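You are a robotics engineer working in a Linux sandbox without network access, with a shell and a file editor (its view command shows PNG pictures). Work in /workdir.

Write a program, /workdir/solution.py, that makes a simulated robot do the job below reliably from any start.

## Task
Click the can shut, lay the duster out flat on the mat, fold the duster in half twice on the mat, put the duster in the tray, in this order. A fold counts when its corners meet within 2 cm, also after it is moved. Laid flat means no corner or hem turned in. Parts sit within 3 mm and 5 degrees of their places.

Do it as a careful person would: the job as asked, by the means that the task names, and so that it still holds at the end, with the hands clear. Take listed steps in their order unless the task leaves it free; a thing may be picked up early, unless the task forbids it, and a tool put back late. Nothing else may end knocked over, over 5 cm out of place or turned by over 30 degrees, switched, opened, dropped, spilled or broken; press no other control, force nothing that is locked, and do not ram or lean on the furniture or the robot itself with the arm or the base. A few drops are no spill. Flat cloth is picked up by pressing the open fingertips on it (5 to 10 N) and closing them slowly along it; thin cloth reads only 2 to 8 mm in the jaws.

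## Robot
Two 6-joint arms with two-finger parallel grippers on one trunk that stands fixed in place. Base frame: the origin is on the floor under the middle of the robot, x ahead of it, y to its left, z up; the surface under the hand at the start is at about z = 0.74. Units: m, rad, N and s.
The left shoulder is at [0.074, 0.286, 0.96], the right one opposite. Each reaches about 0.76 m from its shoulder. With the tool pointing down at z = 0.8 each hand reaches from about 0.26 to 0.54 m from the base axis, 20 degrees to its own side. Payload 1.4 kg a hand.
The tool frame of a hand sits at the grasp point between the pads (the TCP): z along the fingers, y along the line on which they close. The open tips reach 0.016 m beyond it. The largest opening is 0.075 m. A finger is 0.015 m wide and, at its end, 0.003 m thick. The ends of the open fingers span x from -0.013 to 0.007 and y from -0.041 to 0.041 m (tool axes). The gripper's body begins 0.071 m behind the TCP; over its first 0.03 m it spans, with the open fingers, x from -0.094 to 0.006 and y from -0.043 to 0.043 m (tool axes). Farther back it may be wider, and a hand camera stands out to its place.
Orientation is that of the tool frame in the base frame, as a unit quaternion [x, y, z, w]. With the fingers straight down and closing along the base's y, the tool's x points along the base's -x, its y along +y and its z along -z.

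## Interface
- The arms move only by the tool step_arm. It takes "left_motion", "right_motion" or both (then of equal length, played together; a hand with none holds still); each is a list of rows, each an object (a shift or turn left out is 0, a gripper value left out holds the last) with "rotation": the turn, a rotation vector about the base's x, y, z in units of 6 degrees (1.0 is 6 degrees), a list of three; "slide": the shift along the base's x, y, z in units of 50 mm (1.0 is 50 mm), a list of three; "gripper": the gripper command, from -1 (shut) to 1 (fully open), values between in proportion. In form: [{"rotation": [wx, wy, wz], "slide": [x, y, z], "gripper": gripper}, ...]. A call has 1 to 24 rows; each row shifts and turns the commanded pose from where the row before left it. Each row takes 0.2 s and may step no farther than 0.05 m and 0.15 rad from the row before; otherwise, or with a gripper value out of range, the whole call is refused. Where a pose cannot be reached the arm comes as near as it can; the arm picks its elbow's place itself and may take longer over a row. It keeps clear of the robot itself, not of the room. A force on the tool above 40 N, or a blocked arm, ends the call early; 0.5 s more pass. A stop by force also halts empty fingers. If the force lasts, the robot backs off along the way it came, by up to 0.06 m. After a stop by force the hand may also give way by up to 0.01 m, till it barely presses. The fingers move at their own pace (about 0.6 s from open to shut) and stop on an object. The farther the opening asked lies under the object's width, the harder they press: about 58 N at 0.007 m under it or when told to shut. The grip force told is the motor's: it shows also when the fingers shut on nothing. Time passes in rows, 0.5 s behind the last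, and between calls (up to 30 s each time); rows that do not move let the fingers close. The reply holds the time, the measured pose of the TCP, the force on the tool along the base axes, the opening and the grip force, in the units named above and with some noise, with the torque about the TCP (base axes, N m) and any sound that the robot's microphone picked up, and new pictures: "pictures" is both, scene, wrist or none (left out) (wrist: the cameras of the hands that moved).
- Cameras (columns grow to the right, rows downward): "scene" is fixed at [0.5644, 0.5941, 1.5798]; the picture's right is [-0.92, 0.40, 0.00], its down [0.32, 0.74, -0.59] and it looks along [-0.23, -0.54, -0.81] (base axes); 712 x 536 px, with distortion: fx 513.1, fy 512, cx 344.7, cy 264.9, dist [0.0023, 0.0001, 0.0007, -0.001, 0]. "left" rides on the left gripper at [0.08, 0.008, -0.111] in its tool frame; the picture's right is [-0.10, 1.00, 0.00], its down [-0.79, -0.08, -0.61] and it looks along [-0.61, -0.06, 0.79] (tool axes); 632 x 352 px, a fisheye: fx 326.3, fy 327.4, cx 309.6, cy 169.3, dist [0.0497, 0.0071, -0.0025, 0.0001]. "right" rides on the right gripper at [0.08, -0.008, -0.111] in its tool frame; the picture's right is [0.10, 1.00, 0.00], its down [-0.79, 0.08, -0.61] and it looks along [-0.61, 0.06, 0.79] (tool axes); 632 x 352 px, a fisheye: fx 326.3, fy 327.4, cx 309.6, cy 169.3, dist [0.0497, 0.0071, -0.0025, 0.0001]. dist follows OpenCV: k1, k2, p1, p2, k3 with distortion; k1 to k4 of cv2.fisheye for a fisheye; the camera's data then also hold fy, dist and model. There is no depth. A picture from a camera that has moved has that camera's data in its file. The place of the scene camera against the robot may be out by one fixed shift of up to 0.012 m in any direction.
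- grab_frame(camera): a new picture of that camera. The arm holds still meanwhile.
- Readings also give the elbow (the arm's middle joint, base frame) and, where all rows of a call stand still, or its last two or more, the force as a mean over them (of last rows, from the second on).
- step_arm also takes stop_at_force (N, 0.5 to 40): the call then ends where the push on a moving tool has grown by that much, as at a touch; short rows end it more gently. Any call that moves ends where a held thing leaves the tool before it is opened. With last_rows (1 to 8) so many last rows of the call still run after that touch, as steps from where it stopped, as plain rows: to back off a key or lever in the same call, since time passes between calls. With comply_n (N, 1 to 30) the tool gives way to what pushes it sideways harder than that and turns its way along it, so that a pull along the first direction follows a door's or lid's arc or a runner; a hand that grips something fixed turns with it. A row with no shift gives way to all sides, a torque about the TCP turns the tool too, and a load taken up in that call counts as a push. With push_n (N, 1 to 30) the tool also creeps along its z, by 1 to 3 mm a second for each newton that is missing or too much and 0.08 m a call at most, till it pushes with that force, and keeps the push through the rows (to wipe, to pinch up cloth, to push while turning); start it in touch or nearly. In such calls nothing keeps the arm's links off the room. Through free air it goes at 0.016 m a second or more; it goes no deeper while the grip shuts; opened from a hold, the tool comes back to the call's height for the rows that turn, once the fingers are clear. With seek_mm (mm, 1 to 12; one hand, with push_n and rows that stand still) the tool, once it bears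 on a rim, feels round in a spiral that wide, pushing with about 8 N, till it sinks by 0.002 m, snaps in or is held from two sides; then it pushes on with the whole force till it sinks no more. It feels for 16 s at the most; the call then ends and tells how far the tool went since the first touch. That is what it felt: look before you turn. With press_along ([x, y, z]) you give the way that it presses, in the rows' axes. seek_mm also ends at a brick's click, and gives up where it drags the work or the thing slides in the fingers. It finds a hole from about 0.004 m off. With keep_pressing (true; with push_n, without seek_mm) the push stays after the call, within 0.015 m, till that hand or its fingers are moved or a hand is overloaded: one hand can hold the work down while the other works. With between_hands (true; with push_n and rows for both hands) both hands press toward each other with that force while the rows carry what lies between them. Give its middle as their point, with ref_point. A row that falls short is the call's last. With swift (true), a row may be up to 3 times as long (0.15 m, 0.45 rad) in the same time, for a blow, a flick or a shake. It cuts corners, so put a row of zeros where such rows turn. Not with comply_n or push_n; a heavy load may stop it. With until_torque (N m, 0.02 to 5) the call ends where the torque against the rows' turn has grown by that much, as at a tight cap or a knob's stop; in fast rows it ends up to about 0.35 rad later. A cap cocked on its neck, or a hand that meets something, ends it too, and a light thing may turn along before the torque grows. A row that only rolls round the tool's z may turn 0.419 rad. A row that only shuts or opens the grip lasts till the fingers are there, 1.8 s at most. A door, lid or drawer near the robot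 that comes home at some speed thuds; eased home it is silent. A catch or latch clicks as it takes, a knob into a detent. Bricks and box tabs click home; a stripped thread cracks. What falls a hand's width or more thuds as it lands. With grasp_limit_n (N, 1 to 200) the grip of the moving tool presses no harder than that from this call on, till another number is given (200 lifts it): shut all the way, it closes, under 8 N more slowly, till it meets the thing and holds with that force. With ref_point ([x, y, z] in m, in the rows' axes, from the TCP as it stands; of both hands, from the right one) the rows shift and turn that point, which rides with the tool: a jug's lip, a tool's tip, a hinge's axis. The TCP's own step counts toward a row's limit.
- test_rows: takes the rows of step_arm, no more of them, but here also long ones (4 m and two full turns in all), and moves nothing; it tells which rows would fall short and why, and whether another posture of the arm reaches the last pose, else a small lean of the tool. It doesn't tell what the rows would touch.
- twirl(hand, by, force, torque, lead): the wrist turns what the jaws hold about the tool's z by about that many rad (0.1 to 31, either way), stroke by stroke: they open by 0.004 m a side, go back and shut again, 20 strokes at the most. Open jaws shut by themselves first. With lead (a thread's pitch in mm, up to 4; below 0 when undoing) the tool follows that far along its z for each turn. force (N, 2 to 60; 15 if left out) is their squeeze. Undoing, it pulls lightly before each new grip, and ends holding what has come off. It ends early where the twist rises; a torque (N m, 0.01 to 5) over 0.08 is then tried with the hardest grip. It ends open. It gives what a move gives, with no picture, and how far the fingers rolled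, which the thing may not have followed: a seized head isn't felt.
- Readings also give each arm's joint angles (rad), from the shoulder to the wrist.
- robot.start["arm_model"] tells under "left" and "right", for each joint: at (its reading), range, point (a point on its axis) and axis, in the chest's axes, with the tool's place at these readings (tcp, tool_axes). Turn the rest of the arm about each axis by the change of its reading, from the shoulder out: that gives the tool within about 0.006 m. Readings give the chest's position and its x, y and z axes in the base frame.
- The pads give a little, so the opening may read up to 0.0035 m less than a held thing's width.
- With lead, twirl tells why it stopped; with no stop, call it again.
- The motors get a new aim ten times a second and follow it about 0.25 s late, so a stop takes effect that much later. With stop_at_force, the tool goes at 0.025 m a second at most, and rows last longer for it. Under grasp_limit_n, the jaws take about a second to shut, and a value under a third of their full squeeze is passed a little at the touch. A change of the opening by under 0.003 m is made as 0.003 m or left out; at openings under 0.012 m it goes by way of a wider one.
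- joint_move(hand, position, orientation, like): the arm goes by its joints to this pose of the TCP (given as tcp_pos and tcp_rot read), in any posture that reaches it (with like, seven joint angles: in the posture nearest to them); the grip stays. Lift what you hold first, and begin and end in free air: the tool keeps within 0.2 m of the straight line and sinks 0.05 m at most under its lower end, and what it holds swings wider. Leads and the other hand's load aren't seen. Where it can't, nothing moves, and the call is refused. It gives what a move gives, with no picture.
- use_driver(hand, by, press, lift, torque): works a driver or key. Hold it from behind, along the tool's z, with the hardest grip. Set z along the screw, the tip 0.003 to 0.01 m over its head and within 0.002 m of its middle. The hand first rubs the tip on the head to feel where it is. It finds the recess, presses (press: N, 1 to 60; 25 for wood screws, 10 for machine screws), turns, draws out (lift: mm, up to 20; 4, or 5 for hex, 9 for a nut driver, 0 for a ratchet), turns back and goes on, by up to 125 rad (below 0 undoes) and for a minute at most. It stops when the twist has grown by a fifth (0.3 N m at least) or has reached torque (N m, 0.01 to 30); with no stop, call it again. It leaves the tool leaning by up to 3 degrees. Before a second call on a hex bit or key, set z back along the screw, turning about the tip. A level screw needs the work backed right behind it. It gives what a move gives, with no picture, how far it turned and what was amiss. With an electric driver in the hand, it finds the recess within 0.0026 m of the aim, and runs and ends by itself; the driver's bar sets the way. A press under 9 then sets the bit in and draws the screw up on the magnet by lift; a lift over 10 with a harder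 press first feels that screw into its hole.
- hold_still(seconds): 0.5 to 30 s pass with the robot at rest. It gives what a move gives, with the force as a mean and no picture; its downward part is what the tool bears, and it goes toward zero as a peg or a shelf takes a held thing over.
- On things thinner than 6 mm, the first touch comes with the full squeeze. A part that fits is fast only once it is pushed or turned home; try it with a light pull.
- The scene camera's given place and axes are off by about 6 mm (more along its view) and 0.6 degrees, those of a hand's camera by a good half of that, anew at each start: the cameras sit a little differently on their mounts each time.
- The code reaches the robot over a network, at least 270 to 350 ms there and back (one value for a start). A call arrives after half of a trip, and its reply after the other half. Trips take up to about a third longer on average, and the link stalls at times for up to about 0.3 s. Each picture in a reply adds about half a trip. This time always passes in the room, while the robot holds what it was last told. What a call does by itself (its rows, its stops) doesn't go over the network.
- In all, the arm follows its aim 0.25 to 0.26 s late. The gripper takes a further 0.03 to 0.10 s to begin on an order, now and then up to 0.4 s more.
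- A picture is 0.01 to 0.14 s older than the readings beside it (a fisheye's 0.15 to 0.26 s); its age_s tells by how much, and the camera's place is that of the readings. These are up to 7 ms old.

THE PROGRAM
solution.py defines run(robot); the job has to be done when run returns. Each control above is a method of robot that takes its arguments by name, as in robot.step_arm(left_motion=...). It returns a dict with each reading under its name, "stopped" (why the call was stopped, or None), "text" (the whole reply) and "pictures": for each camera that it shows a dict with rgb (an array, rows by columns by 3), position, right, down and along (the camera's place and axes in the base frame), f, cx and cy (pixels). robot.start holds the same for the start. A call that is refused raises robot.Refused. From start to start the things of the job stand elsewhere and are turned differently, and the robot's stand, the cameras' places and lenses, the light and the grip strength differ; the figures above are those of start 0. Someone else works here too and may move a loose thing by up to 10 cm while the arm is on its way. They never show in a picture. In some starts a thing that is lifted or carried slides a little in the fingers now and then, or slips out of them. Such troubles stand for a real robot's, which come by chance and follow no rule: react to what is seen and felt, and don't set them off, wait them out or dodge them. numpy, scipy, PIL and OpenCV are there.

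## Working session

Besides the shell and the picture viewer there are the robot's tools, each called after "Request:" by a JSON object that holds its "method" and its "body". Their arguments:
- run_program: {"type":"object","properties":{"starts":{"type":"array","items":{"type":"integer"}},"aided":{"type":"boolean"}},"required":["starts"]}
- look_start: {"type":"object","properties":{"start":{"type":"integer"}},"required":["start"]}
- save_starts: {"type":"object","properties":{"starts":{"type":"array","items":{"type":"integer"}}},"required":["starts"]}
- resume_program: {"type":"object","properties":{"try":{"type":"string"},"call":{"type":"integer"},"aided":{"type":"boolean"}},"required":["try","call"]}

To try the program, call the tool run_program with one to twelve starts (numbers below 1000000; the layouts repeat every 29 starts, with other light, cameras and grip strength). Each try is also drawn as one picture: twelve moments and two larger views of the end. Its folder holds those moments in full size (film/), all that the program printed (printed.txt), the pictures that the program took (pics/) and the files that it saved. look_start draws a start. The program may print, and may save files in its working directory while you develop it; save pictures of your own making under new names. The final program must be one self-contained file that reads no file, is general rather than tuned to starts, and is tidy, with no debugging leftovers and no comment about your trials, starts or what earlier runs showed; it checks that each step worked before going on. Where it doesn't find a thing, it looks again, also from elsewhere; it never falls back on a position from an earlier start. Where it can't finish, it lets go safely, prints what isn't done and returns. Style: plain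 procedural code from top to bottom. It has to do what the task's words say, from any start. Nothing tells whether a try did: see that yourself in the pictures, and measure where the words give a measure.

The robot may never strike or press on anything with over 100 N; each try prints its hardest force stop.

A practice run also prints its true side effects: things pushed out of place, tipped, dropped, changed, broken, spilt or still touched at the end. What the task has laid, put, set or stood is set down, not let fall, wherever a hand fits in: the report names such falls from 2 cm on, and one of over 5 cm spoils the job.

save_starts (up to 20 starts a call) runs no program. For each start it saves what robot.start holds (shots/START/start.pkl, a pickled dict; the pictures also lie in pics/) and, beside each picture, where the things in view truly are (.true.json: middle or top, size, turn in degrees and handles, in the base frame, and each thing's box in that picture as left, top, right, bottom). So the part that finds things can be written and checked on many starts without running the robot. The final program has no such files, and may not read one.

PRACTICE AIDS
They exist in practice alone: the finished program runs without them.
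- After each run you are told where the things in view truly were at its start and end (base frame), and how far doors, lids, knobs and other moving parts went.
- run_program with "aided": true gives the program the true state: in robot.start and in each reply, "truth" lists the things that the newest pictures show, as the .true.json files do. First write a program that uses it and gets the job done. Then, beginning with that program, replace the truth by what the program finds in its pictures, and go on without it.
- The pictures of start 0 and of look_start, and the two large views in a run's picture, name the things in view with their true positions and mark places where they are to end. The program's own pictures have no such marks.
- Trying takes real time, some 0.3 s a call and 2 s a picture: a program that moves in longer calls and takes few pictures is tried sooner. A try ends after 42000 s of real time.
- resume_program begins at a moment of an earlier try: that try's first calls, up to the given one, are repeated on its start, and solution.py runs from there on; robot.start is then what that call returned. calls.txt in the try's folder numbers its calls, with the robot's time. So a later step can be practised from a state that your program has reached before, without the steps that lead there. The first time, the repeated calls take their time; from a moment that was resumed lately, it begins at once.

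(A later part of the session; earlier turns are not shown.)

```bash
cd /workdir/dev; cat core.py things.py
```

```text
import cv2
import numpy as np
from scipy.optimize import least_squares
from scipy.spatial.transform import Rotation

HANDS = ("left", "right")
SIDE = {"left": 1.0, "right": -1.0}
OTHER = {"left": "right", "right": "left"}
UP = np.array([0.0, 0.0, 1.0])
TABLE = 0.74
OPEN = 0.075
DOWN_TOOL = np.diag([-1.0, 1.0, -1.0])
TIP = np.array([0.003, 0.0, 0.016])
ERROR_TERMS = 24
PATIENCE = 5000

S = {}


# ---------------------------------------------------------------- geometry

def unit(v):
    v = np.asarray(v, float)
    return v / (np.linalg.norm(v) + 1e-12)


def length(v):
    return float(np.linalg.norm(v))


def rot(v):
    return cv2.Rodrigues(np.asarray(v, float))[0]


def rotvec(R):
    return Rotation.from_matrix(R).as_rotvec()


def heading(v):
    return float(np.degrees(np.arctan2(v[1], v[0])))


def direction(degrees):
    return np.array([np.cos(np.radians(degrees)), np.sin(np.radians(degrees))])


def wrap(degrees, period=360.0):
    return (degrees + period / 2) % period - period / 2


def above(xy, level):
    return np.array([xy[0], xy[1], TABLE + level])


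# ---------------------------------------------------------------- arm model

def tool(yaw, pitch=0.0):
    """Fingers down, turned by yaw and leaning forward by pitch (degrees)."""
    return rot([0, 0, np.radians(yaw)]) @ rot([0, -np.radians(pitch), 0]) @ DOWN_TOOL


def shoulder(hand):
    return np.array([0.06, 0.3 * SIDE[hand], 0.96])


def arm_chain(hand, p, R):
    """Joint points and axes for a TCP pose, and how far it is from the arm's limits."""
    upper, fore = 0.264, 0.2523
    wrist = p - 0.044 * R[:, 0] - 0.1663 * R[:, 2]
    w = wrist - shoulder(hand)
    Z = rot([0, 0, np.arctan2(w[1], w[0])])
    M = Z.T @ R @ DOWN_TOOL
    pitch, side, roll = np.arctan2(M[0, 2], M[2, 2]), -np.arcsin(np.clip(M[1, 2], -1, 1)), np.arctan2(M[1, 0], M[1, 1])
    x, z = np.hypot(w[0], w[1]) - 0.02 + 0.074 * np.sin(pitch), w[2] + 0.074 * np.cos(pitch)
    span = np.hypot(x, z)
    bend = np.arccos(np.clip((span ** 2 - upper ** 2 - fore ** 2) / (2 * upper * fore), -1, 1))
    lift = np.arctan2(x, z) - np.arctan2(fore * np.sin(bend), upper + fore * np.cos(bend))
    elbow = bend + 0.2402
    room = min((upper + fore - span) * 8, 3.054 - elbow, 1.536 - abs(pitch + np.pi - lift - elbow),
               1.536 - abs(side), 2.059 - abs(roll), lift + 1.2)
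    P = Z @ rot([0, pitch, 0])
    top = shoulder(hand) + 0.02 * Z[:, 0]
    points = [shoulder(hand), top, top + upper * Z @ [np.sin(lift), 0, np.cos(lift)], wrist + 0.074 * P[:, 2], wrist, wrist]
    return np.array(points), np.array([UP, Z[:, 1], Z[:, 1], Z[:, 1], P[:, 0], R[:, 2]]), room


def error_basis(hand, p, R):
    """Turn and shift of the tool for each kind of error: joint zeros, mounts, sag and link lengths."""
    points, axes, _ = arm_chain(hand, p, R)
    joint = np.c_[axes, np.cross(axes, p - points)]
    load = np.sum(axes * np.cross(p - 0.04 * R[:, 0] - 0.13 * R[:, 2] - points, -UP), axis=1)
    eye, none = np.eye(3), np.zeros((3, 3))
    links = np.diff(points[1:5], axis=0)
    return np.vstack([0.03 * joint,
                      0.012 * np.c_[eye, np.cross(eye, p - points[0])][:2], 0.007 * np.c_[none, eye],
                      0.008 * np.c_[R.T, none], 0.005 * np.c_[none, R.T],
                      0.1 * (joint * load[:, None])[1:5],
                      0.003 * np.c_[none, links / np.linalg.norm(links, axis=1, keepdims=True)]]).T


def read_pose(hand, reply=None):
    reply = reply or S["reply"]
    return np.array(reply[hand + "_tcp_pos"], float), Rotation.from_quat(reply[hand + "_tcp_rot"]).as_matrix()


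def to_true(hand, p, R):
    """Where the fingertips truly are when the arm reads this pose."""
    e = error_basis(hand, p, R) @ S["error"][hand]
    R = rot(e[:3]) @ R
    return p + e[3:] + R @ (TIP + S["tip"][hand]), R


def to_read(hand, tip, R):
    p, Q = tip - R @ TIP, R
    for _ in range(3):
        e = error_basis(hand, p, Q) @ S["error"][hand]
        p, Q = tip - e[3:] - R @ (TIP + S["tip"][hand]), rot(-e[:3]) @ R
    return p, Q


def pose(hand):
    return to_true(hand, *read_pose(hand))


def aim(hand):
    return to_true(hand, *S["aim"][hand])


def hand_points(tip, R, width):
    """Points on the fingers, the gripper's body and, last, the camera."""
    fingers = [(x, side * (width / 2 + 0.003 + 0.27 * s), -s) for s in (0, 0.015, 0.03, 0.05, 0.07) for side in (-1, 1)
               for x in (0.004, -0.006 - 0.45 * s, -0.016 - 0.9 * s)]
    body = [(x, y, -s) for x in (0.005, -0.045, -0.097) for y in (-0.05, 0, 0.05) for s in (0.087, 0.13, 0.18)]
    return tip + np.array(fingers + body + [(0.04, 0, -0.135), (0.08, 0, -0.121)]) @ R.T


def clearance(points, posts):
    """The least distance from points to upright posts given by their tops."""
    d = points[:, None] - posts[None]
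    d[..., 2] = np.maximum(d[..., 2], 0)
    return float(np.sqrt((d ** 2).sum(2).min())) if len(posts) else 1.0


def margin(hand, tip, R):
    """How easily a pose is reached: below 0 not at all, from 0.2 on freely. The robot's own beam and post count."""
    p, Q = to_read(hand, np.asarray(tip, float), R)
    points = hand_points(p + Q @ TIP, Q, OPEN)
    beam = np.maximum(points[:, 0] - 0.172, points[:, 2] - 0.86).min()
    post = length((points[-1] - shoulder(hand))[:2]) - 0.095
    return min(arm_chain(hand, p, Q)[2], 16 * beam, 16 * post)


def easiest(hand, tip, turns):
    """The first of these turns that the arm reaches with ease, or else the best."""
    tip, best = np.asarray(tip, float), None
    for R in turns:
        room = min(margin(hand, tip, R), 0.2)
        if best is None or room > best[0]:
            best = room, R
        if room >= 0.2:
            break
    return tip, best[1]


def posed(hand, tip, yaw, lean=0.0, most=35.0):
    """A pose at this point with both fingertips level, leaning as nearly as it can by lean."""
    return easiest(hand, tip, (tool(yaw, pitch) for pitch in sorted(np.arange(-20, most + 0.1, 2.5), key=lambda pitch: abs(pitch - lean))))


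def reaching(hand, tip, R):
    """A pose at this point, turned like R but leaning away from the shoulder as far as the arm needs."""
    outward = heading(tip - shoulder(hand))
    return easiest(hand, tip, (tool(outward, tilt) @ tool(outward).T @ R for tilt in np.arange(0, 70, 2.5)))


# ---------------------------------------------------------------- motion

def line(hand, start, goal, step=0.03, rows=None):
    """Poses along a straight way; the wrist rolls the way round that it can."""
    (p0, R0), (p1, R1) = start, goal
    y0, y1 = (heading(p - shoulder(hand)) + wrap(heading(R[:, 1]) - 90 - heading(p - shoulder(hand))) for p, R in (start, goal))
    L0, L1 = tool(y0).T @ R0, tool(y1).T @ R1
    lean = rotvec(L1 @ L0.T)
    rows = rows or max(1, int(np.ceil(max(length(p1 - p0) / step, np.hypot(length(lean), np.radians(y1 - y0)) / 0.13))))
    return [(p0 + (p1 - p0) * t, tool(y0 + (y1 - y0) * t) @ rot(lean * t) @ L0) for t in np.arange(1, rows + 1) / rows]


def next_row(hand, goal):
    """The row that leads to a pose (None: the last one). Friction holds each joint back, so each is sent a little farther."""
    (p0, R0), (sent, turned) = S["aim"][hand], S["sent"][hand]
    p, R = S["aim"][hand] = (p0, R0) if goal is None else to_read(hand, *goal)
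    points, axes, _ = arm_chain(hand, p, R)
    J = np.c_[axes, np.cross(axes, p - points)].T
    turning = np.linalg.lstsq(J, np.r_[rotvec(R @ R0.T), p - p0], rcond=1e-3)[0]
    slack = np.array([0.004, 0.047 * length((points[4] - points[0])[:2]), 0.012, 0.01, 0.01, 0.01])
    S["lead"][hand] = np.clip(S["lead"][hand] + 6 * (turning - np.clip(turning, -0.001, 0.001)), -slack, slack)
    lead = J @ S["lead"][hand]
    slide, turn = p + lead[3:] - sent, rotvec(rot(lead[:3]) @ R @ turned.T)
    share = 1 / max(1, length(slide) / 0.0495, length(turn) / 0.148)
    S["sent"][hand] = sent + share * slide, rot(share * turn) @ turned
    return {"slide": (share * slide / 0.05).tolist(), "rotation": (share * turn / np.radians(6)).tolist()}


def restart(hand):
    """Go on from the pose that the arm reads."""
    S["aim"][hand], S["sent"][hand], S["lead"][hand], S["pressed"][hand] = read_pose(hand), read_pose(hand), np.zeros(6), np.inf


def rebase(hand, change):
    """Take it that the arm's aim has moved unseen, as it does in pressing."""
    for key in ("aim", "sent"):
        S[key][hand] = S[key][hand][0] + change, S[key][hand][1]


def play(paths, widths=None, **options):
    """Send true fingertip poses, one a row (None holds still), with the openings wanted in each row."""
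    widths, count = widths or {}, max(len(path) for path in paths.values())
    for first in range(0, count, 24):
        motions, last = {}, min(count, first + 24)
        for hand, path in paths.items():
            rows = motions[hand + "_motion"] = [next_row(hand, path[k] if k < len(path) else None) for k in range(first, last)]
            for row, width in zip(rows, np.atleast_1d(widths.get(hand, []))[first:]):
                row["gripper"] = float(np.clip(2 * width / OPEN - 1, -1, 1))
        S["reply"] = S["robot"].step_arm(**motions, **{k: v for k, v in options.items() if k != "pictures" or last == count})
        S["heard"] += str(S["reply"].get("heard") or "")
        cut_short = S["reply"]["stopped"] or "hand out of reach" in S["reply"]["text"]
        for hand in paths:
            z, aimed = read_pose(hand)[0][2], S["aim"][hand][0][2]
            if cut_short:
                restart(hand)
            elif "push_n" in options:
                rebase(hand, (z - options["push_n"] / 500 - aimed) * UP)
                S["pressed"][hand] = z
            elif z > S["pressed"][hand] + 0.006:
                rebase(hand, (z - aimed) * UP)
                S["pressed"][hand] = np.inf
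        if cut_short:
            return False
    return True


def move(goals, step=0.04, widths=None, rest=0, **options):
    """Straight lines to the goals, all hands arriving together."""
    starts = {hand: aim(hand) for hand in goals}
    rows = max(len(line(hand, starts[hand], goals[hand], step)) for hand in goals)
    return play({hand: line(hand, starts[hand], goals[hand], rows=rows) + [None] * rest for hand in goals}, widths, **options)


def shift(hands, offset, step=0.03, **options):
    return move({hand: (aim(hand)[0] + offset, aim(hand)[1]) for hand in hands}, step, **options)


def grip(hands, widths, **options):
    return play({hand: [None] * len(widths) for hand in hands}, {hand: widths for hand in hands}, **options)


def press(hands, width, rows, **options):
    """Press the fingertips down. The first row takes up the joints' slack, or the tips would slide outward."""
    return play({hand: [(aim(hand)[0] - 0.005 * UP, aim(hand)[1])] + [None] * rows for hand in hands}, {hand: width for hand in hands}, **options)


def opening(hand):
    return S["reply"][hand + "_opening"]


def height(hand):
    return pose(hand)[0][2] - TABLE


def blocked(hand):
    """Whether something holds the hand up."""
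    return aim(hand)[0][2] - pose(hand)[0][2] < -0.022 or S["reply"][hand + "_wrist_force"][2] > 16


def settle(goals, tolerance=0.002, tries=3, loose=0.008):
    """Correct the hands till they read at these poses."""
    def worst():
        return max(length(p - pose(hand)[0]) + 0.06 * length(rotvec(R @ pose(hand)[1].T)) for hand, (p, R) in goals.items())

    for _ in range(tries):
        if not tolerance < worst() < 0.045 or any(map(blocked, goals)):
            break
        if not move({hand: (aim(hand)[0] + p - pose(hand)[0], R @ pose(hand)[1].T @ aim(hand)[1]) for hand, (p, R) in goals.items()}, 0.012, rest=1):
            return False
    with open("settle.txt", "a") as out: out.write("%s %d %.1f %.1f\n" % (sys._getframe(1).f_code.co_name, _, worst() * 1000, tolerance * 1000)) #dbg
    return worst() < loose


def lower(hand, p, R, **options):
    """Come down the last few centimetres onto a point, straight from above."""
    return (margin(hand, p, R) > 0.05 and move({hand: (p + 0.02 * UP, R)}, 0.015, rest=1, **options)
            and settle({hand: (p + 0.018 * UP, R)}, 0.006, 2, loose=0.015) and not blocked(hand)
            and shift([hand], p + 0.002 * UP - pose(hand)[0], 0.006, rest=1) and settle({hand: (p, R)}))


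def travel(goals, level=0.12, widths=None, **options):
    """Go to the goals over the top of everything on the table."""
    paths = {}
    for hand, (p, R) in goals.items():
        here = aim(hand)
        rise, over = (reaching(hand, above(q, level), Q) if q[2] < TABLE + level - 0.01 else (q, Q) for q, Q in (here, (p, R)))
        across = [q if margin(hand, *q) > 0.08 else reaching(hand, *q) for q in line(hand, rise, over, 0.045)]
        paths[hand] = line(hand, here, rise, 0.035) + across + line(hand, across[-1], (p, R), 0.025) + [None] * 2
    arrived = play(paths, widths, **options)
    for hand in goals:
        off = read_pose(hand)[0] - S["aim"][hand][0]
        if length(off) > 0.012:
            rebase(hand, off)
    return arrived


def shut(hands, rows=3, **options):
    """Close the fingers; true if each hand then holds something."""
    grip(hands, list(np.linspace(max(map(opening, hands)), 0, rows + 1)[1:]), **options)
    for _ in range(3):
        if S["reply"]["stopped"]:
            grip(hands, [0], **options)
    return holding(hands)


def holding(hands):
    return all(0.0003 < opening(hand) < 0.018 for hand in hands)


# ---------------------------------------------------------------- cameras

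def lens(cam):
    return np.array([cam["f"], cam.get("fy", cam["f"])]), np.array([cam["cx"], cam["cy"]]), np.array(cam.get("dist", [0.0] * 5), float)


def rays(cam, pixels):
    """Unit rays through pixels, in the camera's own axes."""
    f, centre, dist = lens(cam)
    m = (np.asarray(pixels, float).reshape(-1, 2) - centre) / f
    if cam.get("model") == "fisheye":
        bent = angle = np.linalg.norm(m, axis=1) + 1e-9
        for _ in range(6):
            angle = bent / np.polyval(np.r_[dist[3::-1], 1], angle ** 2)
        return np.c_[m * (np.sin(angle) / bent)[:, None], np.cos(angle)]
    d = np.c_[cv2.undistortPoints(m[:, None], np.eye(3), dist)[:, 0], np.ones(len(m))] if len(m) else np.zeros((0, 3))
    return d / np.linalg.norm(d, axis=1, keepdims=True)


def pixels_of(cam, d):
    """Pixels of directions given in the camera's own axes."""
    f, centre, dist = lens(cam)
    if cam.get("model") == "fisheye":
        r = np.hypot(d[:, 0], d[:, 1]) + 1e-12
        angle = np.minimum(np.arctan2(r, d[:, 2]), 1.6)
        return d[:, :2] * (angle * np.polyval(np.r_[dist[3::-1], 1], angle ** 2) / r)[:, None] * f + centre
    x, y = np.clip(d[:, :2] / np.maximum(d[:, 2:], 1e-3), -2, 2).T
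    r2 = x * x + y * y
    k = 1 + dist[0] * r2 + dist[1] * r2 ** 2 + dist[4] * r2 ** 3
    return np.c_[x * k + 2 * dist[2] * x * y + dist[3] * (r2 + 2 * x * x),
                 y * k + 2 * dist[3] * x * y + dist[2] * (r2 + 2 * y * y)] * f + centre


def camera_pose(view, e=None):
< truncated lines 359-432 >
...np.uint8)) > 0


def outline(mask):
    """Border pixels of a mask, and the outward direction at each."""
    contours, _ = cv2.findContours(mask.astype(np.uint8), cv2.RETR_LIST, cv2.CHAIN_APPROX_NONE)
    if not contours:
        return np.zeros((0, 2)), np.zeros((0, 2))
    p = np.vstack(contours)[:, 0]
    soft = cv2.GaussianBlur(mask.astype(np.float32), (0, 0), 2.5)
    n = -np.c_[cv2.Sobel(soft, -1, 1, 0)[p[:, 1], p[:, 0]], cv2.Sobel(soft, -1, 0, 1)[p[:, 1], p[:, 0]]]
    inside = (p.min(1) > 5) & (p[:, 0] < mask.shape[1] - 6) & (p[:, 1] < mask.shape[0] - 6)
    return p[inside].astype(float), (n / (np.linalg.norm(n, axis=1, keepdims=True) + 1e-9))[inside]


def table_border(view, mask):
    """Exact pixels of a dark mask's border where the pale table lies behind it."""
    p, n = outline(mask)
    if not len(p):
        return p
    t = np.arange(-3, 5.1, 0.5)
    r, g, b = sample(view["log"], p[:, None] + n[:, None] * t[:, None]).transpose(2, 0, 1)
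    good = (np.abs(r - g)[:, -1] < 0.1) & (np.abs(b - g)[:, -1] < 0.12) & (r[:, -1] - r[:, 0] > 0.7)
    v = np.exp(r)
    share = np.clip((v[:, -1:] - v) / (v[:, -1:] - v[:, :1] + 1e-6), 0, 1)
    return (p + n * (t[0] - 0.25 + 0.5 * share.sum(1))[:, None])[good]


# ---------------------------------------------------------------- calibration on the mat's edges

def mat_corners(mat=None):
    x, y, turn, a, b = S["mat"] if mat is None else mat
    return np.array([[a, b], [-a, b], [-a, -b], [a, -b]]) @ rot([0, 0, turn])[:2, :2].T + [x, y]


def mat_pixels(view):
    parts = blobs(tidy(colour(view["log"], "green"), 5), 600)
    if not parts:
        return np.zeros((0, 2))
    return table_border(view, np.any([m for m in parts if m.sum() > 0.2 * parts[0].sum()], axis=0))


def edge_misfit(view, x, sides=None):
    """Pixel distances from the seen mat edge to the model; x is the camera's error, then the mat."""
    place, axes = camera_pose(view, x[:6])
    d = view["edge"] @ axes.T
    a = np.c_[mat_corners(x[6:]), np.full(4, TABLE)] - place
    b = np.roll(a, -1, axis=0)
    n = np.cross(a, b)
    n /= np.linalg.norm(n, axis=1, keepdims=True)
    off = d @ n.T
    if sides is None:
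        a, b = (v / np.linalg.norm(v, axis=1, keepdims=True) for v in (a, b))
        beyond = np.maximum(0, np.maximum(-d @ np.cross(n, a).T, -d @ np.cross(b, n).T))
        sides = np.argmin(np.hypot(off, beyond), axis=1)
    return off[np.arange(len(d)), sides] * view["f"], sides


def calibrate(scales=(3.0, 1.5)):
    """Fit the mat, the scene camera and both arms' errors to all mat edges seen so far."""
    spans = {"scene": slice(5, 11), "left": slice(11, 11 + ERROR_TERMS), "right": slice(11 + ERROR_TERMS, None)}
    for scale in scales:
        x = np.r_[S["mat"], S["error"]["scene"], S["error"]["left"], S["error"]["right"]]
        prior = np.r_[np.full(5, 1 / 0.03 ** 2), np.ones(len(x) - 5)]
        H, g = np.diag(prior), prior * (x - np.r_[S["mat_seen"], np.zeros(len(x) - 5)])
        for view in S["edges"]:
            local = np.r_[view["basis"] @ S["error"][view["name"]], S["mat"]]
            r, sides = edge_misfit(view, local)
            J = np.array([edge_misfit(view, local + 1e-5 * e, sides)[0] - r for e in np.eye(11)]).T / 1e-5
            A = np.zeros((len(r), len(x)))
            A[:, :5], A[:, spans[view["name"]]] = J[:, 6:], J[:, :6] @ view["basis"]
            w = (2.0 if view["name"] == "scene" else 0.25) / (1 + (r / scale) ** 2)
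            H, g = H + A.T @ (A * w[:, None]), g + A.T @ (w * r)
        x -= np.linalg.solve(H, g)
        S["mat"] = x[:5]
        S["error"] = {name: x[span] for name, span in spans.items()}


def remember_edges(view):
    edge = mat_pixels(view)
    if len(edge) >= 40:
        edge = edge[np.linspace(0, len(edge) - 1, 200 if view["name"] == "scene" else 48).astype(int)]
        S["edges"].append(dict({k: view[k] for k in ("name", "position", "axes", "pivot", "basis", "f")}, edge=rays(view, edge)))


def views(learn=True):
    """The pictures of the last reply; the mat's edges in them refine the calibration."""
    found = {name: make_view(name, S["reply"], picture) for name, picture in S["reply"].get("pictures", {}).items()}
    if learn:
        for name in HANDS:
            if name in found:
                remember_edges(found[name])
        calibrate()
    return found


def parked(hand, swing=0.0):
    """The hand's pose at rest, swung outward round the shoulder by so many degrees."""
    Z = rot([0, 0, np.radians(swing * SIDE[hand])])
    return shoulder(hand) + Z @ [0.16, 0.11 * SIDE[hand], 0.01], Z @ tool(20 * SIDE[hand])


def in_sight(hand, swing):
    """How many points of a parked arm stand between the scene camera and the work."""
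    eye = np.array(S["robot"].start["pictures"]["scene"]["position"])
    sights = np.vstack([hand_points(*parked(hand, swing), OPEN), arm_chain(hand, *parked(hand, swing))[0][2:]]) - eye
    shadows = eye[:2] + sights[:, :2] * (TABLE - eye[2]) / np.minimum(sights[:, 2:], -0.01)
    return np.all(np.abs(shadows - [0.42, 0.1]) < [0.24, 0.4], axis=1).sum()


def picture_of(name):
    return make_view(name, S["reply"], S["robot"].grab_frame(camera=name)["pictures"][name])


def look():
    """A new scene picture; a parked arm that would hide the work swings aside for it."""
    arcs = {}
    for hand in HANDS:
        swing = min(range(0, 106, 15), key=lambda swing: in_sight(hand, swing) + swing / 8)
        if swing and length(aim(hand)[0] - parked(hand)[0]) < 0.05:
            arcs[hand] = [parked(hand, angle) for angle in range(0, swing + 1, 5)]
    if arcs:
        play({hand: arc + [None] * 2 for hand, arc in arcs.items()})
    view = picture_of("scene")
    if arcs:
        play({hand: arc[::-1] for hand, arc in arcs.items()})
    return view


def find_fingertips(hand, shots):
    """How far the fingertips lie from where the hand's camera expects them."""
    view = shots[0]
    bright = np.max([2.5 * np.exp(v["log"].max(2)) - 1.5 * np.exp(v["log"].min(2)) for v in shots], axis=0)

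    def expected(offset):
        tips = view["pivot"] + (offset + [[0.0065, -0.0388, 0.0135], [0.0065, 0.0388, 0.0135]]) @ view["tool"].T
        return pixels_of(view, (tips - view["position"]) @ view["axes"])

    seen = []
    for u, v in np.round(expected(np.zeros(3))).astype(int):
        patch = cv2.resize(bright[v - 30:v + 45, u - 30:u + 30], None, fx=4, fy=4, interpolation=cv2.INTER_LINEAR)
        dark = blobs(patch < 0.6 * np.percentile(patch, 5) + 0.4 * np.percentile(patch, 50), 1000)
        if not dark or dark[0][0].any():
            return np.zeros(3)
        rows, columns = np.nonzero(dark[0])
        seen.append([u - 30.4 + columns[rows < rows.min() + 8].mean() / 4, v - 30.4 + rows.min() / 4])
    fit = least_squares(lambda d: np.r_[(expected(d) - seen).ravel(), d / 0.008], np.zeros(3))
    return fit.x if length(fit.x) < 0.015 else np.zeros(3)


def begin(robot):
    S.clear()
    S.update(robot=robot, done=0, reply=robot.start, edges=[], white={}, heard="", aim={}, sent={}, lead={}, pressed={},
             tip={hand: np.zeros(3) for hand in HANDS},
             error={"scene": np.zeros(6), "left": np.zeros(ERROR_TERMS), "right": np.zeros(ERROR_TERMS)})
    for hand in HANDS:
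        restart(hand)


def out_of_time():
    """Whether so many seconds have gone by that no new go at the duster is begun."""
    return S["reply"]["time"] > PATIENCE


def find_mat(view):
    if len(mat_pixels(view)) < 200:
        return False
    points = on_plane(view, outline(blobs(tidy(colour(view["log"], "green"), 7), 1)[0])[0])
    centre, size, turn = cv2.minAreaRect(points.astype(np.float32))
    if abs(wrap(turn, 180)) > 45:
        size = size[::-1]
    S["mat"] = S["mat_seen"] = np.r_[centre, np.radians(wrap(turn, 90)), np.array(size) / 2]
    remember_edges(view)
    calibrate((30, 10, 3))
    return True


def park(hands=HANDS):
    """Bring the open hands out of the scene camera's way; an arm that is stuck draws back a little first."""
    for _ in range(3):
        if travel({hand: parked(hand) for hand in hands}, widths={hand: OPEN for hand in hands}):
            break
        for hand in hands:
            p, R = pose(hand)
            move({hand: reaching(hand, p + 0.04 * unit(above(shoulder(hand) + [0.25, 0, 0], 0.25) - p), R)})


def survey():
    """Find the mat, then view it with both hands to learn where the arms truly are."""
    park()
    if not find_mat(look()):
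        return False
    x, y = S["mat"][:2]
    shots = {hand: [] for hand in HANDS}
    plan = [((-0.20, 0.20, 0.22), 35, 0), ((-0.02, 0.20, 0.13), 75, 10), ((-0.17, 0.13, 0.11), 5, 15), ((-0.10, 0.17, 0.20), 45, 25)]
    for (dx, dy, level), yaw, pitch in plan:
        move({hand: posed(hand, above((max(x + dx, 0.23), y + dy * SIDE[hand]), level), -yaw * SIDE[hand], pitch) for hand in HANDS},
             0.048, rest=2, pictures="wrist")
        for hand, view in views(False).items():
            shots[hand].append(view)
            remember_edges(view)
    calibrate((40, 20, 10, 5, 3, 1.5, 1.5))
    for hand in HANDS:
        S["tip"][hand] = find_fingertips(hand, shots[hand])
    return True


# ---------------------------------------------------------------- finding things

CAN = {"colour": "wax", "radius": 0.0255, "height": 0.038}
LID = {"colour": "greenish", "radius": 0.0285, "height": 0.012}
TRAY_SIDE, TRAY_INSIDE, TRAY_HEIGHT = 0.225, 0.214, 0.03


def ring_mean(image, inner, outer):
    steps = np.arange(-int(outer), int(outer) + 1)
    far = np.hypot(*np.meshgrid(steps, steps))
    kernel = ((far >= inner) & (far <= outer)).astype(np.float32)
    return cv2.filter2D(image.astype(np.float32), -1, kernel / kernel.sum())


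def find_disc(view, disc, centre, reach, level=None, beside=(0, 0)):
    """The middle of a round top within reach of one point and clear of another, and how much of its rim shows (0 to 1)."""
    cell = 0.002 if reach > 0.2 else 0.001 if reach > 0.03 else 0.0005
    level, place = level or disc["height"], camera_pose(view)[0]
    grid, log, seen = overhead(view, centre, reach + disc["radius"] + 0.02, level, cell)
    log = cv2.GaussianBlur(log, (0, 0), 0.8)
    toward, drop = (place[:2] - centre[:2]) / cell, disc["height"] / (place[2] - TABLE - level + disc["height"])
    gx, gy = (cv2.Sobel(log, -1, *order) / (8000 * cell) for order in ((0, 1), (1, 0)))
    radius, score = disc["radius"] / cell, np.zeros(seen.shape, np.float32)
    for angle in range(0, 180, 6):
        c, s = direction(angle)
        edge = np.linalg.norm(c * gx + s * gy, axis=2) - np.linalg.norm(c * gy - s * gx, axis=2)
        edge = (np.clip(edge, 0, None) / (np.abs(edge) + 0.04) * seen).astype(np.float32)
        for spoke in (radius * direction(angle), -radius * direction(angle)):
            foot = reach < 0.03 and (toward - spoke) @ spoke > 0
            rims = [(spoke, 0.4), (spoke + drop * (toward - spoke), 0.6)] if foot else [(spoke, 1.0)]
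            for (x, y), weight in rims:
                score += weight / 60 * cv2.warpAffine(edge, np.float32([[1, 0, -y], [0, 1, -x]]), edge.shape)
    paint = colour(log, disc["colour"]) & seen
    score *= (ring_mean(paint, 0, 0.85 * radius) > 0.45) & (np.linalg.norm(grid - centre[:2], axis=2) < reach)
    score *= np.linalg.norm(grid - beside, axis=2) > 0.04
    if disc is CAN:
        score *= 1 - ring_mean(paint, 1.15 * radius, 1.35 * radius)
    best = np.unravel_index(score.argmax(), score.shape)
    near = np.clip(score - 0.85 * score[best], 0, None) * (np.linalg.norm(grid - grid[best], axis=2) < 0.005) + 1e-12
    return np.tensordot(near, grid, 2) / near.sum(), float(score[best])


def filled(mask):
    """A mask with the holes and bays of its parts filled in."""
    whole = np.zeros(mask.shape, np.uint8)
    for contour in cv2.findContours(mask.astype(np.uint8), cv2.RETR_EXTERNAL, cv2.CHAIN_APPROX_SIMPLE)[0]:
        cv2.fillConvexPoly(whole, cv2.convexHull(contour), 1)
    return whole > 0


def find_tray(view):
    """The tray's middle and turn, or None if the view does not show all of it."""
    cell, centre = 0.002, S["mat"][:2] + [0, 0.25]
    grid, foot, _ = overhead(view, centre, 0.36, 0.002, cell)
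    _, rim, seen = overhead(view, centre, 0.36, TRAY_HEIGHT, cell)
    for part in blobs(tidy(filled(colour(foot, "blue")) & filled(colour(rim, "blue") & seen)), 0.01 / cell ** 2):
        middle, size, turn = cv2.minAreaRect(grid[part].astype(np.float32))
        if np.abs(np.array(size) - TRAY_SIDE).max() < 0.022:
            return np.array(middle), wrap(turn, 90)
    return None


def ring(centre, radius, top):
    return np.array([above(centre + radius * direction(a), top) for a in range(0, 360, 15)])


def clutter(view, centre, reach):
    """Posts on the coloured things that lie round a point."""
    grid, log, seen = overhead(view, centre, reach, 0.005, 0.003)
    mask = tidy((np.ptp(log, axis=2) > 0.45) & (log.max(2) > 4) & ~colour(log, "green") & seen, 2)
    return np.c_[grid[mask], np.where(colour(log, "yellow")[mask], TABLE + 0.06, TABLE + 0.03)][::2]


def hand_view(hand):
    return views()[hand] if hand in S["reply"].get("pictures", {}) else picture_of(hand)


def viewpoint(xy, R, distance):
    return above(xy, 0.0) - distance * R[:, 2] + 0.5 * max(0, distance - 0.06) * R[:, 0]


def hover(hand, xy, R, distance, width=OPEN):
    """Look at a point from this far back along the fingers."""
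    travel({hand: reaching(hand, viewpoint(xy, R, distance), R)}, 0.1, {hand: width}, pictures="wrist")
    return hand_view(hand)


def overlook(hand, xy, distance=0.26):
    """Look down on a point from high up, leaning no more than the arm needs."""
    turns = [tool(heading(xy - shoulder(hand)[:2]) + off, pitch) for pitch in range(0, 45, 5) for off in (0, -45, 45, -90, 90)]
    return hover(hand, xy, max(turns, key=lambda R: min(0.2, margin(hand, viewpoint(xy, R, distance), R))), distance)


def search(disc, hand, **options):
    """Find a disc in the scene picture, or else by sweeping the hand's camera over the table."""
    centre = S["mat"][:2] + [0, -0.2]
    xy, score = find_disc(look(), disc, centre, 0.4, **options)
    for spot in centre + [(-0.08, -0.05), (0.06, -0.05), (-0.08, -0.25), (0.0, 0.12)]:
        if score > 0.35:
            break
        xy, score = find_disc(overlook(hand, spot, 0.2), disc, spot, 0.22, **options)
    return xy if score > 0.35 else None


def search_tray():
    """Find the tray in the scene picture, or else from high above with the left hand's camera."""
    tray = find_tray(look())
    for dx, dy in ((0.0, 0.3), (-0.06, 0.25), (0.06, 0.35)):
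        if tray is None:
            tray = find_tray(overlook("left", S["mat"][:2] + [dx, dy]))
    return tray


def tray_posts(middle, turn):
    along = np.linspace(-1, 1, 21)[:, None]
    return np.array([above(xy, TRAY_HEIGHT) for a in turn + np.arange(0, 360, 90)
                     for xy in middle + TRAY_SIDE / 2 * (direction(a) + along * direction(a + 90))])
```

```bash
cd /workdir/dev; cat cloth.py
```

```text
# ---------------------------------------------------------------- holding the duster

PRESS = {"push_n": 7, "press_along": [0, 0, -1]}
AWKWARD = 3.5
HANG = 0.345


def obstacles(hand):
    """Posts on the can, the tray and the other hand."""
    other = OTHER[hand]
    return np.vstack([ring(S["can"], 0.03, 0.045), tray_posts(*S["tray"]), hand_points(*pose(other), opening(other))])


def facing(hand, xy, yaw, lean=0, width=0.04):
    """The cheapest way to stand on a point with the fingers facing about along yaw: its cost and the hand's turn."""
    p, posts, best = above(xy, 0.0), obstacles(hand), (np.inf, None)
    for off in (0, 15, -15, 30, -30, 45, -45):
        if abs(off) / 30 < best[0]:
            R = posed(hand, p, yaw + off, lean)[1]
            cost = (abs(off) / 30 + 4 * (1 + R[2, 2]) + 30 * max(0, 0.2 - margin(hand, p, R))
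                    + 300 * max(0, 0.015 - clearance(hand_points(p, R, width), posts)))
            best = min(best, (cost, R), key=lambda choice: choice[0])
    return best


def tilted(R, way, degrees):
    """The hand's turn with its side toward this way raised."""
    return rot(np.radians(degrees) * np.r_[way[1], -way[0], 0]) @ R


def pinch(hand, xy, R, width=0.04, level=0.008):
    """Press the open fingertips down, close them slowly and lift a little."""
    if not lower(hand, above(xy, level), R, widths={hand: width}):
        return False
    press([hand], width, 5, **PRESS)
    z, roll = height(hand), np.degrees(pose(hand)[1][2, 1]); off = (pose(hand)[0][:2] - xy) @ R[:2, :2] * 1000 #dbg
    shut([hand], 6, **PRESS)
    S["pinched"] = pose(hand)[0][:2] #dbg
    move({hand: (above(aim(hand)[0], 0.02), R)}, 0.012, rest=1)
    print(" pinch %s %s w %.0f roll %.1f/%.1f lean %.0f off %.0f %.0f z %.1f up %.0f o %.1f" % (hand, sys._getframe(1).f_code.co_name, width * 1000, np.degrees(R[2, 1]), roll, np.degrees(np.arcsin(-R[2, 0])), *off, z * 1000, height(hand) * 1000, opening(hand) * 1000)) #dbg
    return holding([hand]) and opening(hand) > 0.0012


def take_corner(hand, corner, bite):
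    """Pinch a corner this far in from its tip, after a close look at it; a miss is followed by another kind of bite."""
    for deeper, width, tilt in ((0, 0.058, 0), (0.003, 0.045, 0), (0.004, 0.06, 2), (0.006, 0.06, -2)):
        cost, R = facing(hand, corner["point"], corner["inward"], width=width)
        if cost > AWKWARD:
            continue
        parts = duster_borders(hover(hand, corner["point"], R, 0.07, width), corner["point"], 0.1)
        corner = outermost(parts, corner["inward"] + 180, corner["point"], 0.04)
        if corner is None:
            return False
        if pinch(hand, corner["point"] + (bite + deeper) * direction(corner["inward"]), tilted(R, R[:, 1], tilt), width):
            return True
    return False


def take_tip(hand, tip, inward):
    """Creep up on a tip that stands out of the heap till the fingers catch its very end."""
    outward = -direction(inward)
    for distance in (0.14, 0.06):
        cost, R = facing(hand, tip + 0.01 * outward, inward, 20)
        if cost > AWKWARD:
            return False
        border, sure = duster_border(hover(hand, tip, R, distance), tip, 0.12, 0.012)
        near = border[sure & (np.linalg.norm(border - tip, axis=1) < 0.3 * distance)]
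        if not len(near):
            return False
        tip = near[np.argmax(near @ outward)]
    ahead = unit(-R[:2, 0])
    if not lower(hand, above(tip - 0.014 * ahead, 0.004), R):
        return False
    for k in range(7):
        if shut([hand]) and opening(hand) > 0.0014:
            print(" crept", k, opening(hand)) #dbg
            return True
        grip([hand], [0.04])
        settle({hand: (above(tip + (0.005 * k - 0.009) * ahead, 0.004), R)}, 0, 1)
    return False


def take_end(hand, corner):
    """Take a corner by its very tip, or else by a pinch."""
    return take_tip(hand, corner["point"], corner["inward"]) or take_corner(hand, corner, 0.004)


def take_patch(hand, xy, level):
    """Pinch up whatever lies on top at a point."""
    cost, R = facing(hand, xy, heading(xy - shoulder(hand)[:2]))
    travel({hand: (above(xy, 0.08), R)}, 0.1, {hand: 0.04})
    return cost < AWKWARD and pinch(hand, xy, R, level=level)


def side_by_side(middle, face, span, level, toe=35):
    """Poses for both hands, turned toward each other as far as their wrists allow; close together they lean apart."""
    poses, lean = {}, np.clip(600 * (0.273 * np.sin(np.radians(toe)) - span), 0, 20)
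    for hand, side in SIDE.items():
        p = above(middle + side * span / 2 * direction(face + 90), level)
        outward = heading(p - shoulder(hand))
        poses[hand] = reaching(hand, p, tool(np.clip(face - side * toe, outward - 100, outward + 100), lean))
    return poses


def sweep(start, face, span, stops, toe=35, **options):
    """Carry both hands side by side through stops: each a way ahead of the start and a height. True if both still hold."""
    paths, last = {hand: [] for hand in HANDS}, {hand: aim(hand) for hand in HANDS}
    for ahead, level in stops:
        goals = side_by_side(start + ahead * direction(face), face, span, level, toe)
        rows = max(len(line(hand, last[hand], goals[hand], 0.025)) for hand in HANDS)
        for hand in HANDS:
            paths[hand] += line(hand, last[hand], goals[hand], rows=rows)
        last = goals
    play({hand: path + [None] * 2 for hand, path in paths.items()}, **options)
    return holding(HANDS)


def carry(hand, start, way, yaw, stops, **options):
    """Take one hand through stops: each a way from the start and a height."""
    path, last = [], aim(hand)
    for ahead, level in stops:
        goal = reaching(hand, *posed(hand, above(start + ahead * way, level), yaw))
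        path, last = path + line(hand, last, goal, 0.018), goal
    return play({hand: path + [None] * 2}, **options)


def release(hands, width=0.016):
    grip(hands, [width] * 3)
    move({hand: reaching(hand, aim(hand)[0] - 0.06 * aim(hand)[1][:, 2], aim(hand)[1]) for hand in hands}, 0.015)


def stand(goals, width):
    """Bring the hands just over these poses, ready to press down."""
    travel({hand: (p + 0.035 * UP, R) for hand, (p, R) in goals.items()}, 0.08, {hand: width for hand in goals})
    return settle({hand: (p + 0.025 * UP, R) for hand, (p, R) in goals.items()}, 0.004, loose=0.012)


def iron(hand, hem, outward):
    """Smooth the duster toward a place on its hem: one finger pins it down and the other strokes outward as the hand opens."""
    way, gaps = direction(outward), np.linspace(0, 0.072, 9)[1:]
    pin = above(hem - 0.066 * way, 0.003)
    yaw = heading(pin - shoulder(hand))
    if stand({hand: (pin, tilted(posed(hand, pin, yaw + wrap(outward + 90 - yaw, 180), most=40)[1], way, 3.5))}, 0) and press([hand], 0, 9, **PRESS):
        p, R = aim(hand)
        play({hand: [(p + np.r_[gap / 2 * way, 0.025 * gap], R) for gap in gaps] + [None]}, {hand: gaps}, **PRESS)
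    move({hand: (above(pose(hand)[0], 0.06), aim(hand)[1])}, 0.02)


def spread(corners):
    """Undo the pinch at corners: stand astride the ridge that it left and open the fingers."""
    spots = {hand: c["point"] + 0.03 * direction(c["inward"]) for hand, c in corners.items()}
    turns = {hand: facing(hand, spots[hand], wrap(c["inward"], 180), width=0.05) for hand, c in corners.items()}
    goals = {hand: (above(spots[hand], 0.003), R) for hand, (cost, R) in turns.items() if cost < AWKWARD}
    if goals:
        if stand(goals, 0.02):
            press(goals, 0.02, 9, **PRESS)
            grip(goals, [0.03, 0.04] + [0.05] * 4, **PRESS)
        shift(goals, 0.08 * UP, 0.02)


def set_down():
    """Lower what the hands still hold of the duster, let go of it and draw the hands back."""
    hands = [hand for hand in HANDS if holding([hand])]
    if hands:
        move({hand: reaching(hand, above(aim(hand)[0], 0.015), aim(hand)[1]) for hand in hands}, 0.025, rest=1)
        release(hands)
    park()


# ---------------------------------------------------------------- laying the duster flat

def near_edge():
    return max(S["mat"][0] - S["mat"][3] + 0.02, 0.245)


def between_hands():
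    return (aim("left")[0] + aim("right")[0])[:2] / 2


def find_duster(level=0.003):
    """With the hands out of the way, the duster's outline from the scene picture, or else from a hand's camera."""
    set_down()
    centre, view = S["mat"][:2], look()
    can, score = find_disc(view, LID, S["can"], 0.15, 0.045)
    S["can"] = can if score > 0.35 else S["can"]
    border, sure = duster_border(view, centre + [0.02, 0], 0.48, level)
    for hand, spot in (("right", (0.05, -0.22)), ("left", (0, 0)), ("right", (0, -0.4)), ("left", (0, 0.3))):
        if area_of(border) > 0.06 and sure.mean() > 0.5:
            break
        seen = duster_border(overlook(hand, centre + spot), centre + spot, 0.3, level)
        border, sure = max((border, sure), seen, key=lambda found: area_of(found[0]))
        park([hand])
    return border, sure


def take_two(four):
    """Take the two near corners of a duster that lies mostly open."""
    face = heading(four[3]["tip"] - four[0]["tip"]) - 90
    return abs(wrap(face)) < 40 and all(take_corner(hand, dict(corner, inward=face - 45 * SIDE[hand]), 0.004)
                                        for hand, corner in (("right", four[0]), ("left", four[3])))


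def take_top(border, outward):
    """Take only the top layer of a folded duster, inside the corner that points this way; gives the hand, or None."""
    tip = border[np.argmax(border @ direction(outward))]
    for inside in (0.045, 0.07, 0.1):
        spot = tip - inside * direction(outward)
        hand = "right" if length(spot - shoulder("right")[:2]) < 0.52 else "left"
        if take_patch(hand, spot, 0.02):
            return hand
        park([hand])
    return None


def take_one(border, sure, attempt):
    """Take a corner that lies clear, else a tip of the heap or its middle; gives the hand, or None."""
    middle = border.mean(0)
    corners = [(facing(hand, c["tip"], c["inward"])[0] + SIDE[hand] - 10 * min(c["hems"]), hand, c)
               for c in corners_of(border, sure) if c["clean"] and area_of(border) > 0.55 for hand in HANDS]
    for _, hand, corner in sorted(corners, key=lambda choice: choice[0])[:2]:
        if take_corner(hand, corner, 0.008):
            return hand
        park()
    hand = min(HANDS, key=lambda hand: length(middle - shoulder(hand)[:2]) + (0.12, 0.12, -0.02)[attempt % 3] * SIDE[hand])
    seen = duster_border(overlook(hand, middle, 0.2), middle, 0.19, 0.015)[0] if area_of(border) < 0.33 else border
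    if area_of(seen) < 0.06:
        return None
    middle = (seen.min(0) + seen.max(0)) / 2
    for turn in np.roll([-135, 180, -90, 135], -attempt)[:3]:
        tip = seen[np.argmax(seen @ direction(turn * -SIDE[hand]))]
        if take_end(hand, {"point": tip, "inward": heading(middle - tip)}):
            return hand
    return hand if take_patch(hand, middle, 0.03) else None


def trail(hand, start, way, yaw, stops):
    """Let the duster hang from one hand, then draw it onto the mat so that its lowest point, a corner, trails behind."""
    if height(hand) < 0.2:
        move({hand: reaching(hand, above(aim(hand)[0], 0.13), aim(hand)[1])}, 0.03)
        move({hand: posed(hand, above(aim(hand)[0], 0.2), heading(aim(hand)[0] - shoulder(hand)), 10, 60)}, 0.03)
    move({hand: posed(hand, above((start + aim(hand)[0][:2]) / 2, 0.42), yaw, 30, 70)}, 0.03)
    move({hand: posed(hand, above(start, 0.43), yaw, 30, 70)}, 0.03, rest=4)
    report(" hang") #dbg
    for along, level in stops:
        move({hand: posed(hand, above(start + along * direction(way), level), yaw, 20, 70)}, 0.025)
    return holding([hand])


def regrip(hand):
    """Lay the duster down away from the robot and take the corner that trails; gives the hand, or None."""
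    start = np.array([0.3, min(S["mat"][1] - 0.05, 0.11)])
    trail(hand, start, 0, heading(start + [0.15, 0] - shoulder(hand)[:2]), [(0.0, 0.39), (0.08, 0.31), (0.25, 0.13), (0.3, 0.04)])
    tail = outermost([find_duster()], 180)
    print(" regrip", tail and (tail["tip"], round(tail["angle"]), tail["hems"])) #dbg
    for hand in ("right", "left"):
        if tail and take_end(hand, tail):
            return hand
        park([hand])
    return None


def take_hem(least):
    """Trail the duster from the right hand and, if it is long enough, take a hem near the trailing corner with the left."""
    start = np.array([S["mat"][0] / 2 + 0.19, min(S["mat"][1] + 0.13, 0.265)])
    if not trail("right", start, -100, 70, [(0.0, 0.39), (0.1, 0.32), (0.31, 0.13)]):
        return False
    spot, held = start - [0, 0.01], pose("right")[0][:2]
    parts = duster_borders(hover("left", spot, posed("left", above(spot, 0.1), -80)[1], 0.17), spot, 0.19)
    tail = outermost(parts, 80)
    print(" tail", tail and (tail["tip"], round(tail["angle"]), tail["hems"], round(length(tail["point"] - held), 3))) #dbg
    if tail is None or length(tail["point"] - held) < least:
        return False
    side = 0 if tail["hems"][1] < 0.05 < tail["hems"][0] else 1
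    border = np.vstack([border for border, _ in parts])
    spot = border[np.argmin(np.linalg.norm(border - tail["point"] - 0.06 * tail["ways"][side], axis=1))]
    inward = direction(heading(spot - tail["point"]) + (90, -90)[side])
    cost, R = facing("left", spot, heading(held - spot))
    if cost > AWKWARD:
        return False
    travel({"left": (above(spot + 0.012 * inward, 0.04), R)}, 0.06, {"left": 0.04})
    return any(pinch("left", spot + bite * inward, tilted(R, R[:, 1] * (R[:2, 1] @ inward), tilt))
               for bite, tilt in ((0.008, 3), (0.024, 0), (0.012, 5)))


def take_neighbour():
    """Hang the duster between a corner and the far hem, lay the corner that hangs lowest on the mat and take it instead of the hem."""
    start = np.array([near_edge(), S["mat"][1]])
    sweep(start, 0, 0.26, [(0.06, 0.2)], 60)
    sweep(start, 0, 0.3, [(0.0, 0.27)], 60)
    if not sweep(start, 0, 0.3, [(0.0, 0.24), (0.1, 0.17), (0.27, 0.05)], 50):
        return False
    move({"left": reaching("left", aim("left")[0] - 0.03 * UP, aim("left")[1])}, 0.015, rest=1)
    grip(["left"], [0.02, 0.04, 0.04])
    spot, held = start + [0.07, 0], pose("right")[0][:2]
    corner = outermost(duster_borders(hover("left", spot, posed("left", above(spot, 0.1), -30)[1], 0.16), spot, 0.19), 170)
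    print(" next", corner and (corner["tip"], round(corner["angle"]), corner["hems"], round(length(corner["tip"] - held), 3))); report(" wedge") #dbg
    return corner is not None and length(corner["point"] - held) > 0.17 and take_corner("left", corner, 0.008)


def open_out(hand):
    """From any hold on the duster, work on till the hands hold two neighbouring corners."""
    for least in (0.255, 0.255, 0.25, 0.2):
        if hand == "right" and take_hem(least) and take_neighbour():
            return True
        park([OTHER[hand]])
        hand = holding([hand]) and regrip(hand)
        if not hand:
            break
    return False


def leave_corners(right, left):
    """Let go of the duster and, if it lies open, undo the pinch at these two of its four corners."""
    border, _ = find_duster()
    if area_of(border) > 0.8:
        four, _ = four_corners(border)
        spread({"right": four[right], "left": four[left]})


def lay_out(span):
    """Let the duster hang from two corners far out, then draw it flat onto the mat toward the robot."""
    start = np.array([max(S["mat"][0] - S["mat"][3] + 0.032, 0.262), S["mat"][1] + 0.005])
    far = next((ahead for ahead in np.arange(0.38, 0.28, -0.01)
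                if min(margin(hand, *goal) for hand, goal in side_by_side(start + [ahead, 0], 0, span, 0.3).items()) > 0.15), 0.28)
    sweep(between_hands(), 0, span - 0.025, [(0.03, 0.15)])
    if sweep(start, 0, span - 0.01, [(far - 0.27, 0.32)]):
        sweep(start, 0, span, [(far, 0.3), (far - 0.01, 0.25), (far - 0.15, 0.17), (0.13, 0.095)])
        sweep(start, 0, span + 0.018, [(0.06, 0.04), (0.0, 0.012)])
    leave_corners(0, 3)


def turn_over(span):
    """Let the duster hang from two corners and draw it flat away from the robot, so that its other face is up."""
    start = np.array([0.27, S["mat"][1]])
    if sweep(between_hands(), 0, span, [(0.06, 0.15), (0.08, HANG)]):
        sweep(start, 0, span, [(0.0, HANG)])
        sweep(start, 0, span, [(0.0, 0.26), (0.08, 0.18)])
        sweep(start, 0, span + 0.018, [(0.23, 0.08), (0.3, 0.035), (0.34, 0.012)], 60)
    leave_corners(1, 2)


def best_side(four, sides, stuck):
    """The side to hang the duster from, counted from the near one: it has true corners, and the duster is short across it."""
    faults = [abs(sides[k] - HEM + 0.007) + 0.5 * (sides[k - 1] + sides[k - 3])
              + sum(0.0003 * min(abs(c["angle"] - 90), 40) for c in (four[k - 1], four[k])) for k in range(4)]
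    print(" faults", (np.array(faults) - 0.29) * 1000) #dbg
    return int(np.argmin(np.add(faults, [0.2 if stuck else -0.02, 0.008, 1, 0])))


def steer(four, by, diagonal):
    """Press on the corners of a diagonal and steer the duster to the mat's middle, turning it by this angle and pulling it taut."""
    right, left = four[diagonal]["point"], four[diagonal + 2]["point"]
    middle, goal = (right + left) / 2, np.array([max(S["mat"][0] - 0.03, 0.394), S["mat"][1]])
    radius, paths = length(left - right) / 2 - 0.045, {hand: [] for hand in HANDS}
    for t in np.linspace(0, 1, 5 + 4 * int(abs(by) / 25)):
        for hand, side in SIDE.items():
            spot = middle + t * (goal - middle) + side * radius * direction(heading(left - right) + t * by)
            paths[hand].append(reaching(hand, above(spot, 0.0), tool((t - 0.5) * by - 15 * side)))
    going = stand({hand: paths[hand][0] for hand in HANDS}, 0) and press(HANDS, 0, 10, **PRESS)
    for k in range(1, len(paths["left"]), 4):
        going = going and play({hand: [(np.r_[p[:2], aim(hand)[0][2]], R) for p, R in paths[hand][k:k + 4]] for hand in HANDS}, **PRESS)
    ends = {hand: goal + side * (radius + 0.012) * direction(heading(left - right) + by) for hand, side in SIDE.items()}
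    for _ in range(2):
        lag = {hand: np.clip(ends[hand] - pose(hand)[0][:2], -0.02, 0.02) for hand in HANDS}
        going = going and move({hand: (aim(hand)[0] + np.r_[lag[hand], 0], aim(hand)[1]) for hand in HANDS}, 0.006, rest=1, **PRESS)
    move({hand: (np.r_[pose(hand)[0][:2], aim(hand)[0][2]], aim(hand)[1]) for hand in HANDS}, 0.02)
    shift(HANDS, 0.08 * UP, 0.02)


def turned_in(border):
    """The corners that an open duster lacks, by number: where its outline ends there, and which way the tip should point."""
    (middle, _, turn), ears = cv2.minAreaRect(border.astype(np.float32)), {}
    for k, corner in enumerate(four_corners(border)[0]):
        outward = wrap(turn, 90) - 135 + 90 * k
        reach = ((border - middle) @ direction(outward)).max()
        if corner["blunt"] > 0.008 or corner["angle"] > 110 or reach < 0.184:
            ears[k] = middle + reach * direction(outward), outward
    return ears


def diagonals(four):
    return [four[k + 2]["point"] - four[k]["point"] for k in (0, 1)]


def lies_flat(border, least):
    """Whether an outline is that of the whole duster, with no corner or hem turned in."""
    four, sides = four_corners(border)
    if four: print("flat? %.3f" % area_of(border), sides, np.array([*map(length, diagonals(four))]), [(round(c["angle"]), round(c["blunt"] * 1000)) for c in four], "%.3f" % beyond_mat(border)); report(" truly t=%.0f" % S["reply"]["time"]) #dbg
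    return (area_of(border) > least and sides.min() > 0.26 and min(map(length, diagonals(four))) > 0.385
            and (area_of(border) > least + 0.025 or not turned_in(border)))


def well_placed(border, over):
    """Whether an outline lies square on the mat, give or take this much, where both hands can take its near corners."""
    right, _, _, left = (corner["point"] for corner in four_corners(border)[0])
    return beyond_mat(border) < over and min(right[0], left[0]) > 0.232 and abs(heading(left - right) - 90) < 25


def smooth(turned):
    """If the duster lies open, pull it taut along its diagonals and stroke out corners that are turned in. Gives its outline."""
    (border, sure), diagonal, strokes = find_duster(), None, [0] * 4
    for turn in range(4):
        if area_of(border) < (0.8, 0.82, 0.87, 0.9)[turn] or (lies_flat(border, 0.945 - 0.005 * turn) and well_placed(border, 0.004)):
            break
        four, _ = four_corners(border)
        stroking = turn % 2 != turned or area_of(border) > 0.94
        ears = {k: ear for k, ear in turned_in(border).items() if stroking and strokes[k] < 2}
        print(" side", "".join("e%d" % k for k in ears) or "s") #dbg
        for k, (end, outward) in ears.items():
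            iron(HANDS[k < 2], end + (0.012, 0.026)[strokes[k]] * direction(outward), outward)
            park([HANDS[k < 2]])
            strokes[k] += 1
        if not ears:
            diagonal = int(np.argmin([*map(length, diagonals(four))])) if diagonal is None else 1 - diagonal
            steer(four, 90 - heading(sum(diagonals(four))), diagonal)
        border, sure = find_duster()
    return border, sure


def lay_flat():
    """Work the duster open till it lies flat on the mat within both hands' reach; gives its corners, or None."""
    passes, before, near_misses, tucked_under, doubled = 0, 0.0, 0, False, S.pop("doubled", None)
    for attempt in range(12):
        if out_of_time():
            break
        (border, sure), tucked_under = smooth(tucked_under), False
        if not len(border):
            continue
        (four, sides), area = four_corners(border), area_of(border)
        if lies_flat(border, max(0.895, 0.925 - 0.01 * near_misses)) and well_placed(border, 0.012):
            return four
        near_misses += area > 0.895
        if area > min(0.56 + 0.07 * passes, 0.8) and sides.max() > 0.25:
            side = best_side(four, sides, area < before + 0.3 * (0.95 - before))
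            by = wrap(90 - heading(four[side - 1]["tip"] - four[side]["tip"]))
            tucked_under = area > 0.82 and bool({1, 2} & {(k - side) % 4 for k in turned_in(border)})
            print(" side", "NRFL"[side] + "O" * tucked_under, round(by)) #dbg
            if abs(by) > 30 or min(four[0]["point"][0], four[3]["point"][0]) < 0.232:
                steer(four, np.clip(by, -100, 100), int(by < -20))
                four, sides = four_corners(find_duster()[0])
                report(" turned") #dbg
            passes, before, doubled = passes + 1, 0.0 if side or tucked_under else area, None
            if 0.18 < sides[0] < 0.33 and take_two(four):
                (turn_over if tucked_under else lay_out)(np.clip(sides[0], 0.245, 0.265))
        else:
            in_tray = length(border.mean(0) - S["tray"][0]) < 0.08
            hand = take_top(border, doubled or -135) if doubled or in_tray else take_one(border, sure, attempt)
            passes, before, doubled = 0, 0.0, None
            if hand and open_out(hand):
                lay_out(0.258)
                doubled = 135
    return None
```

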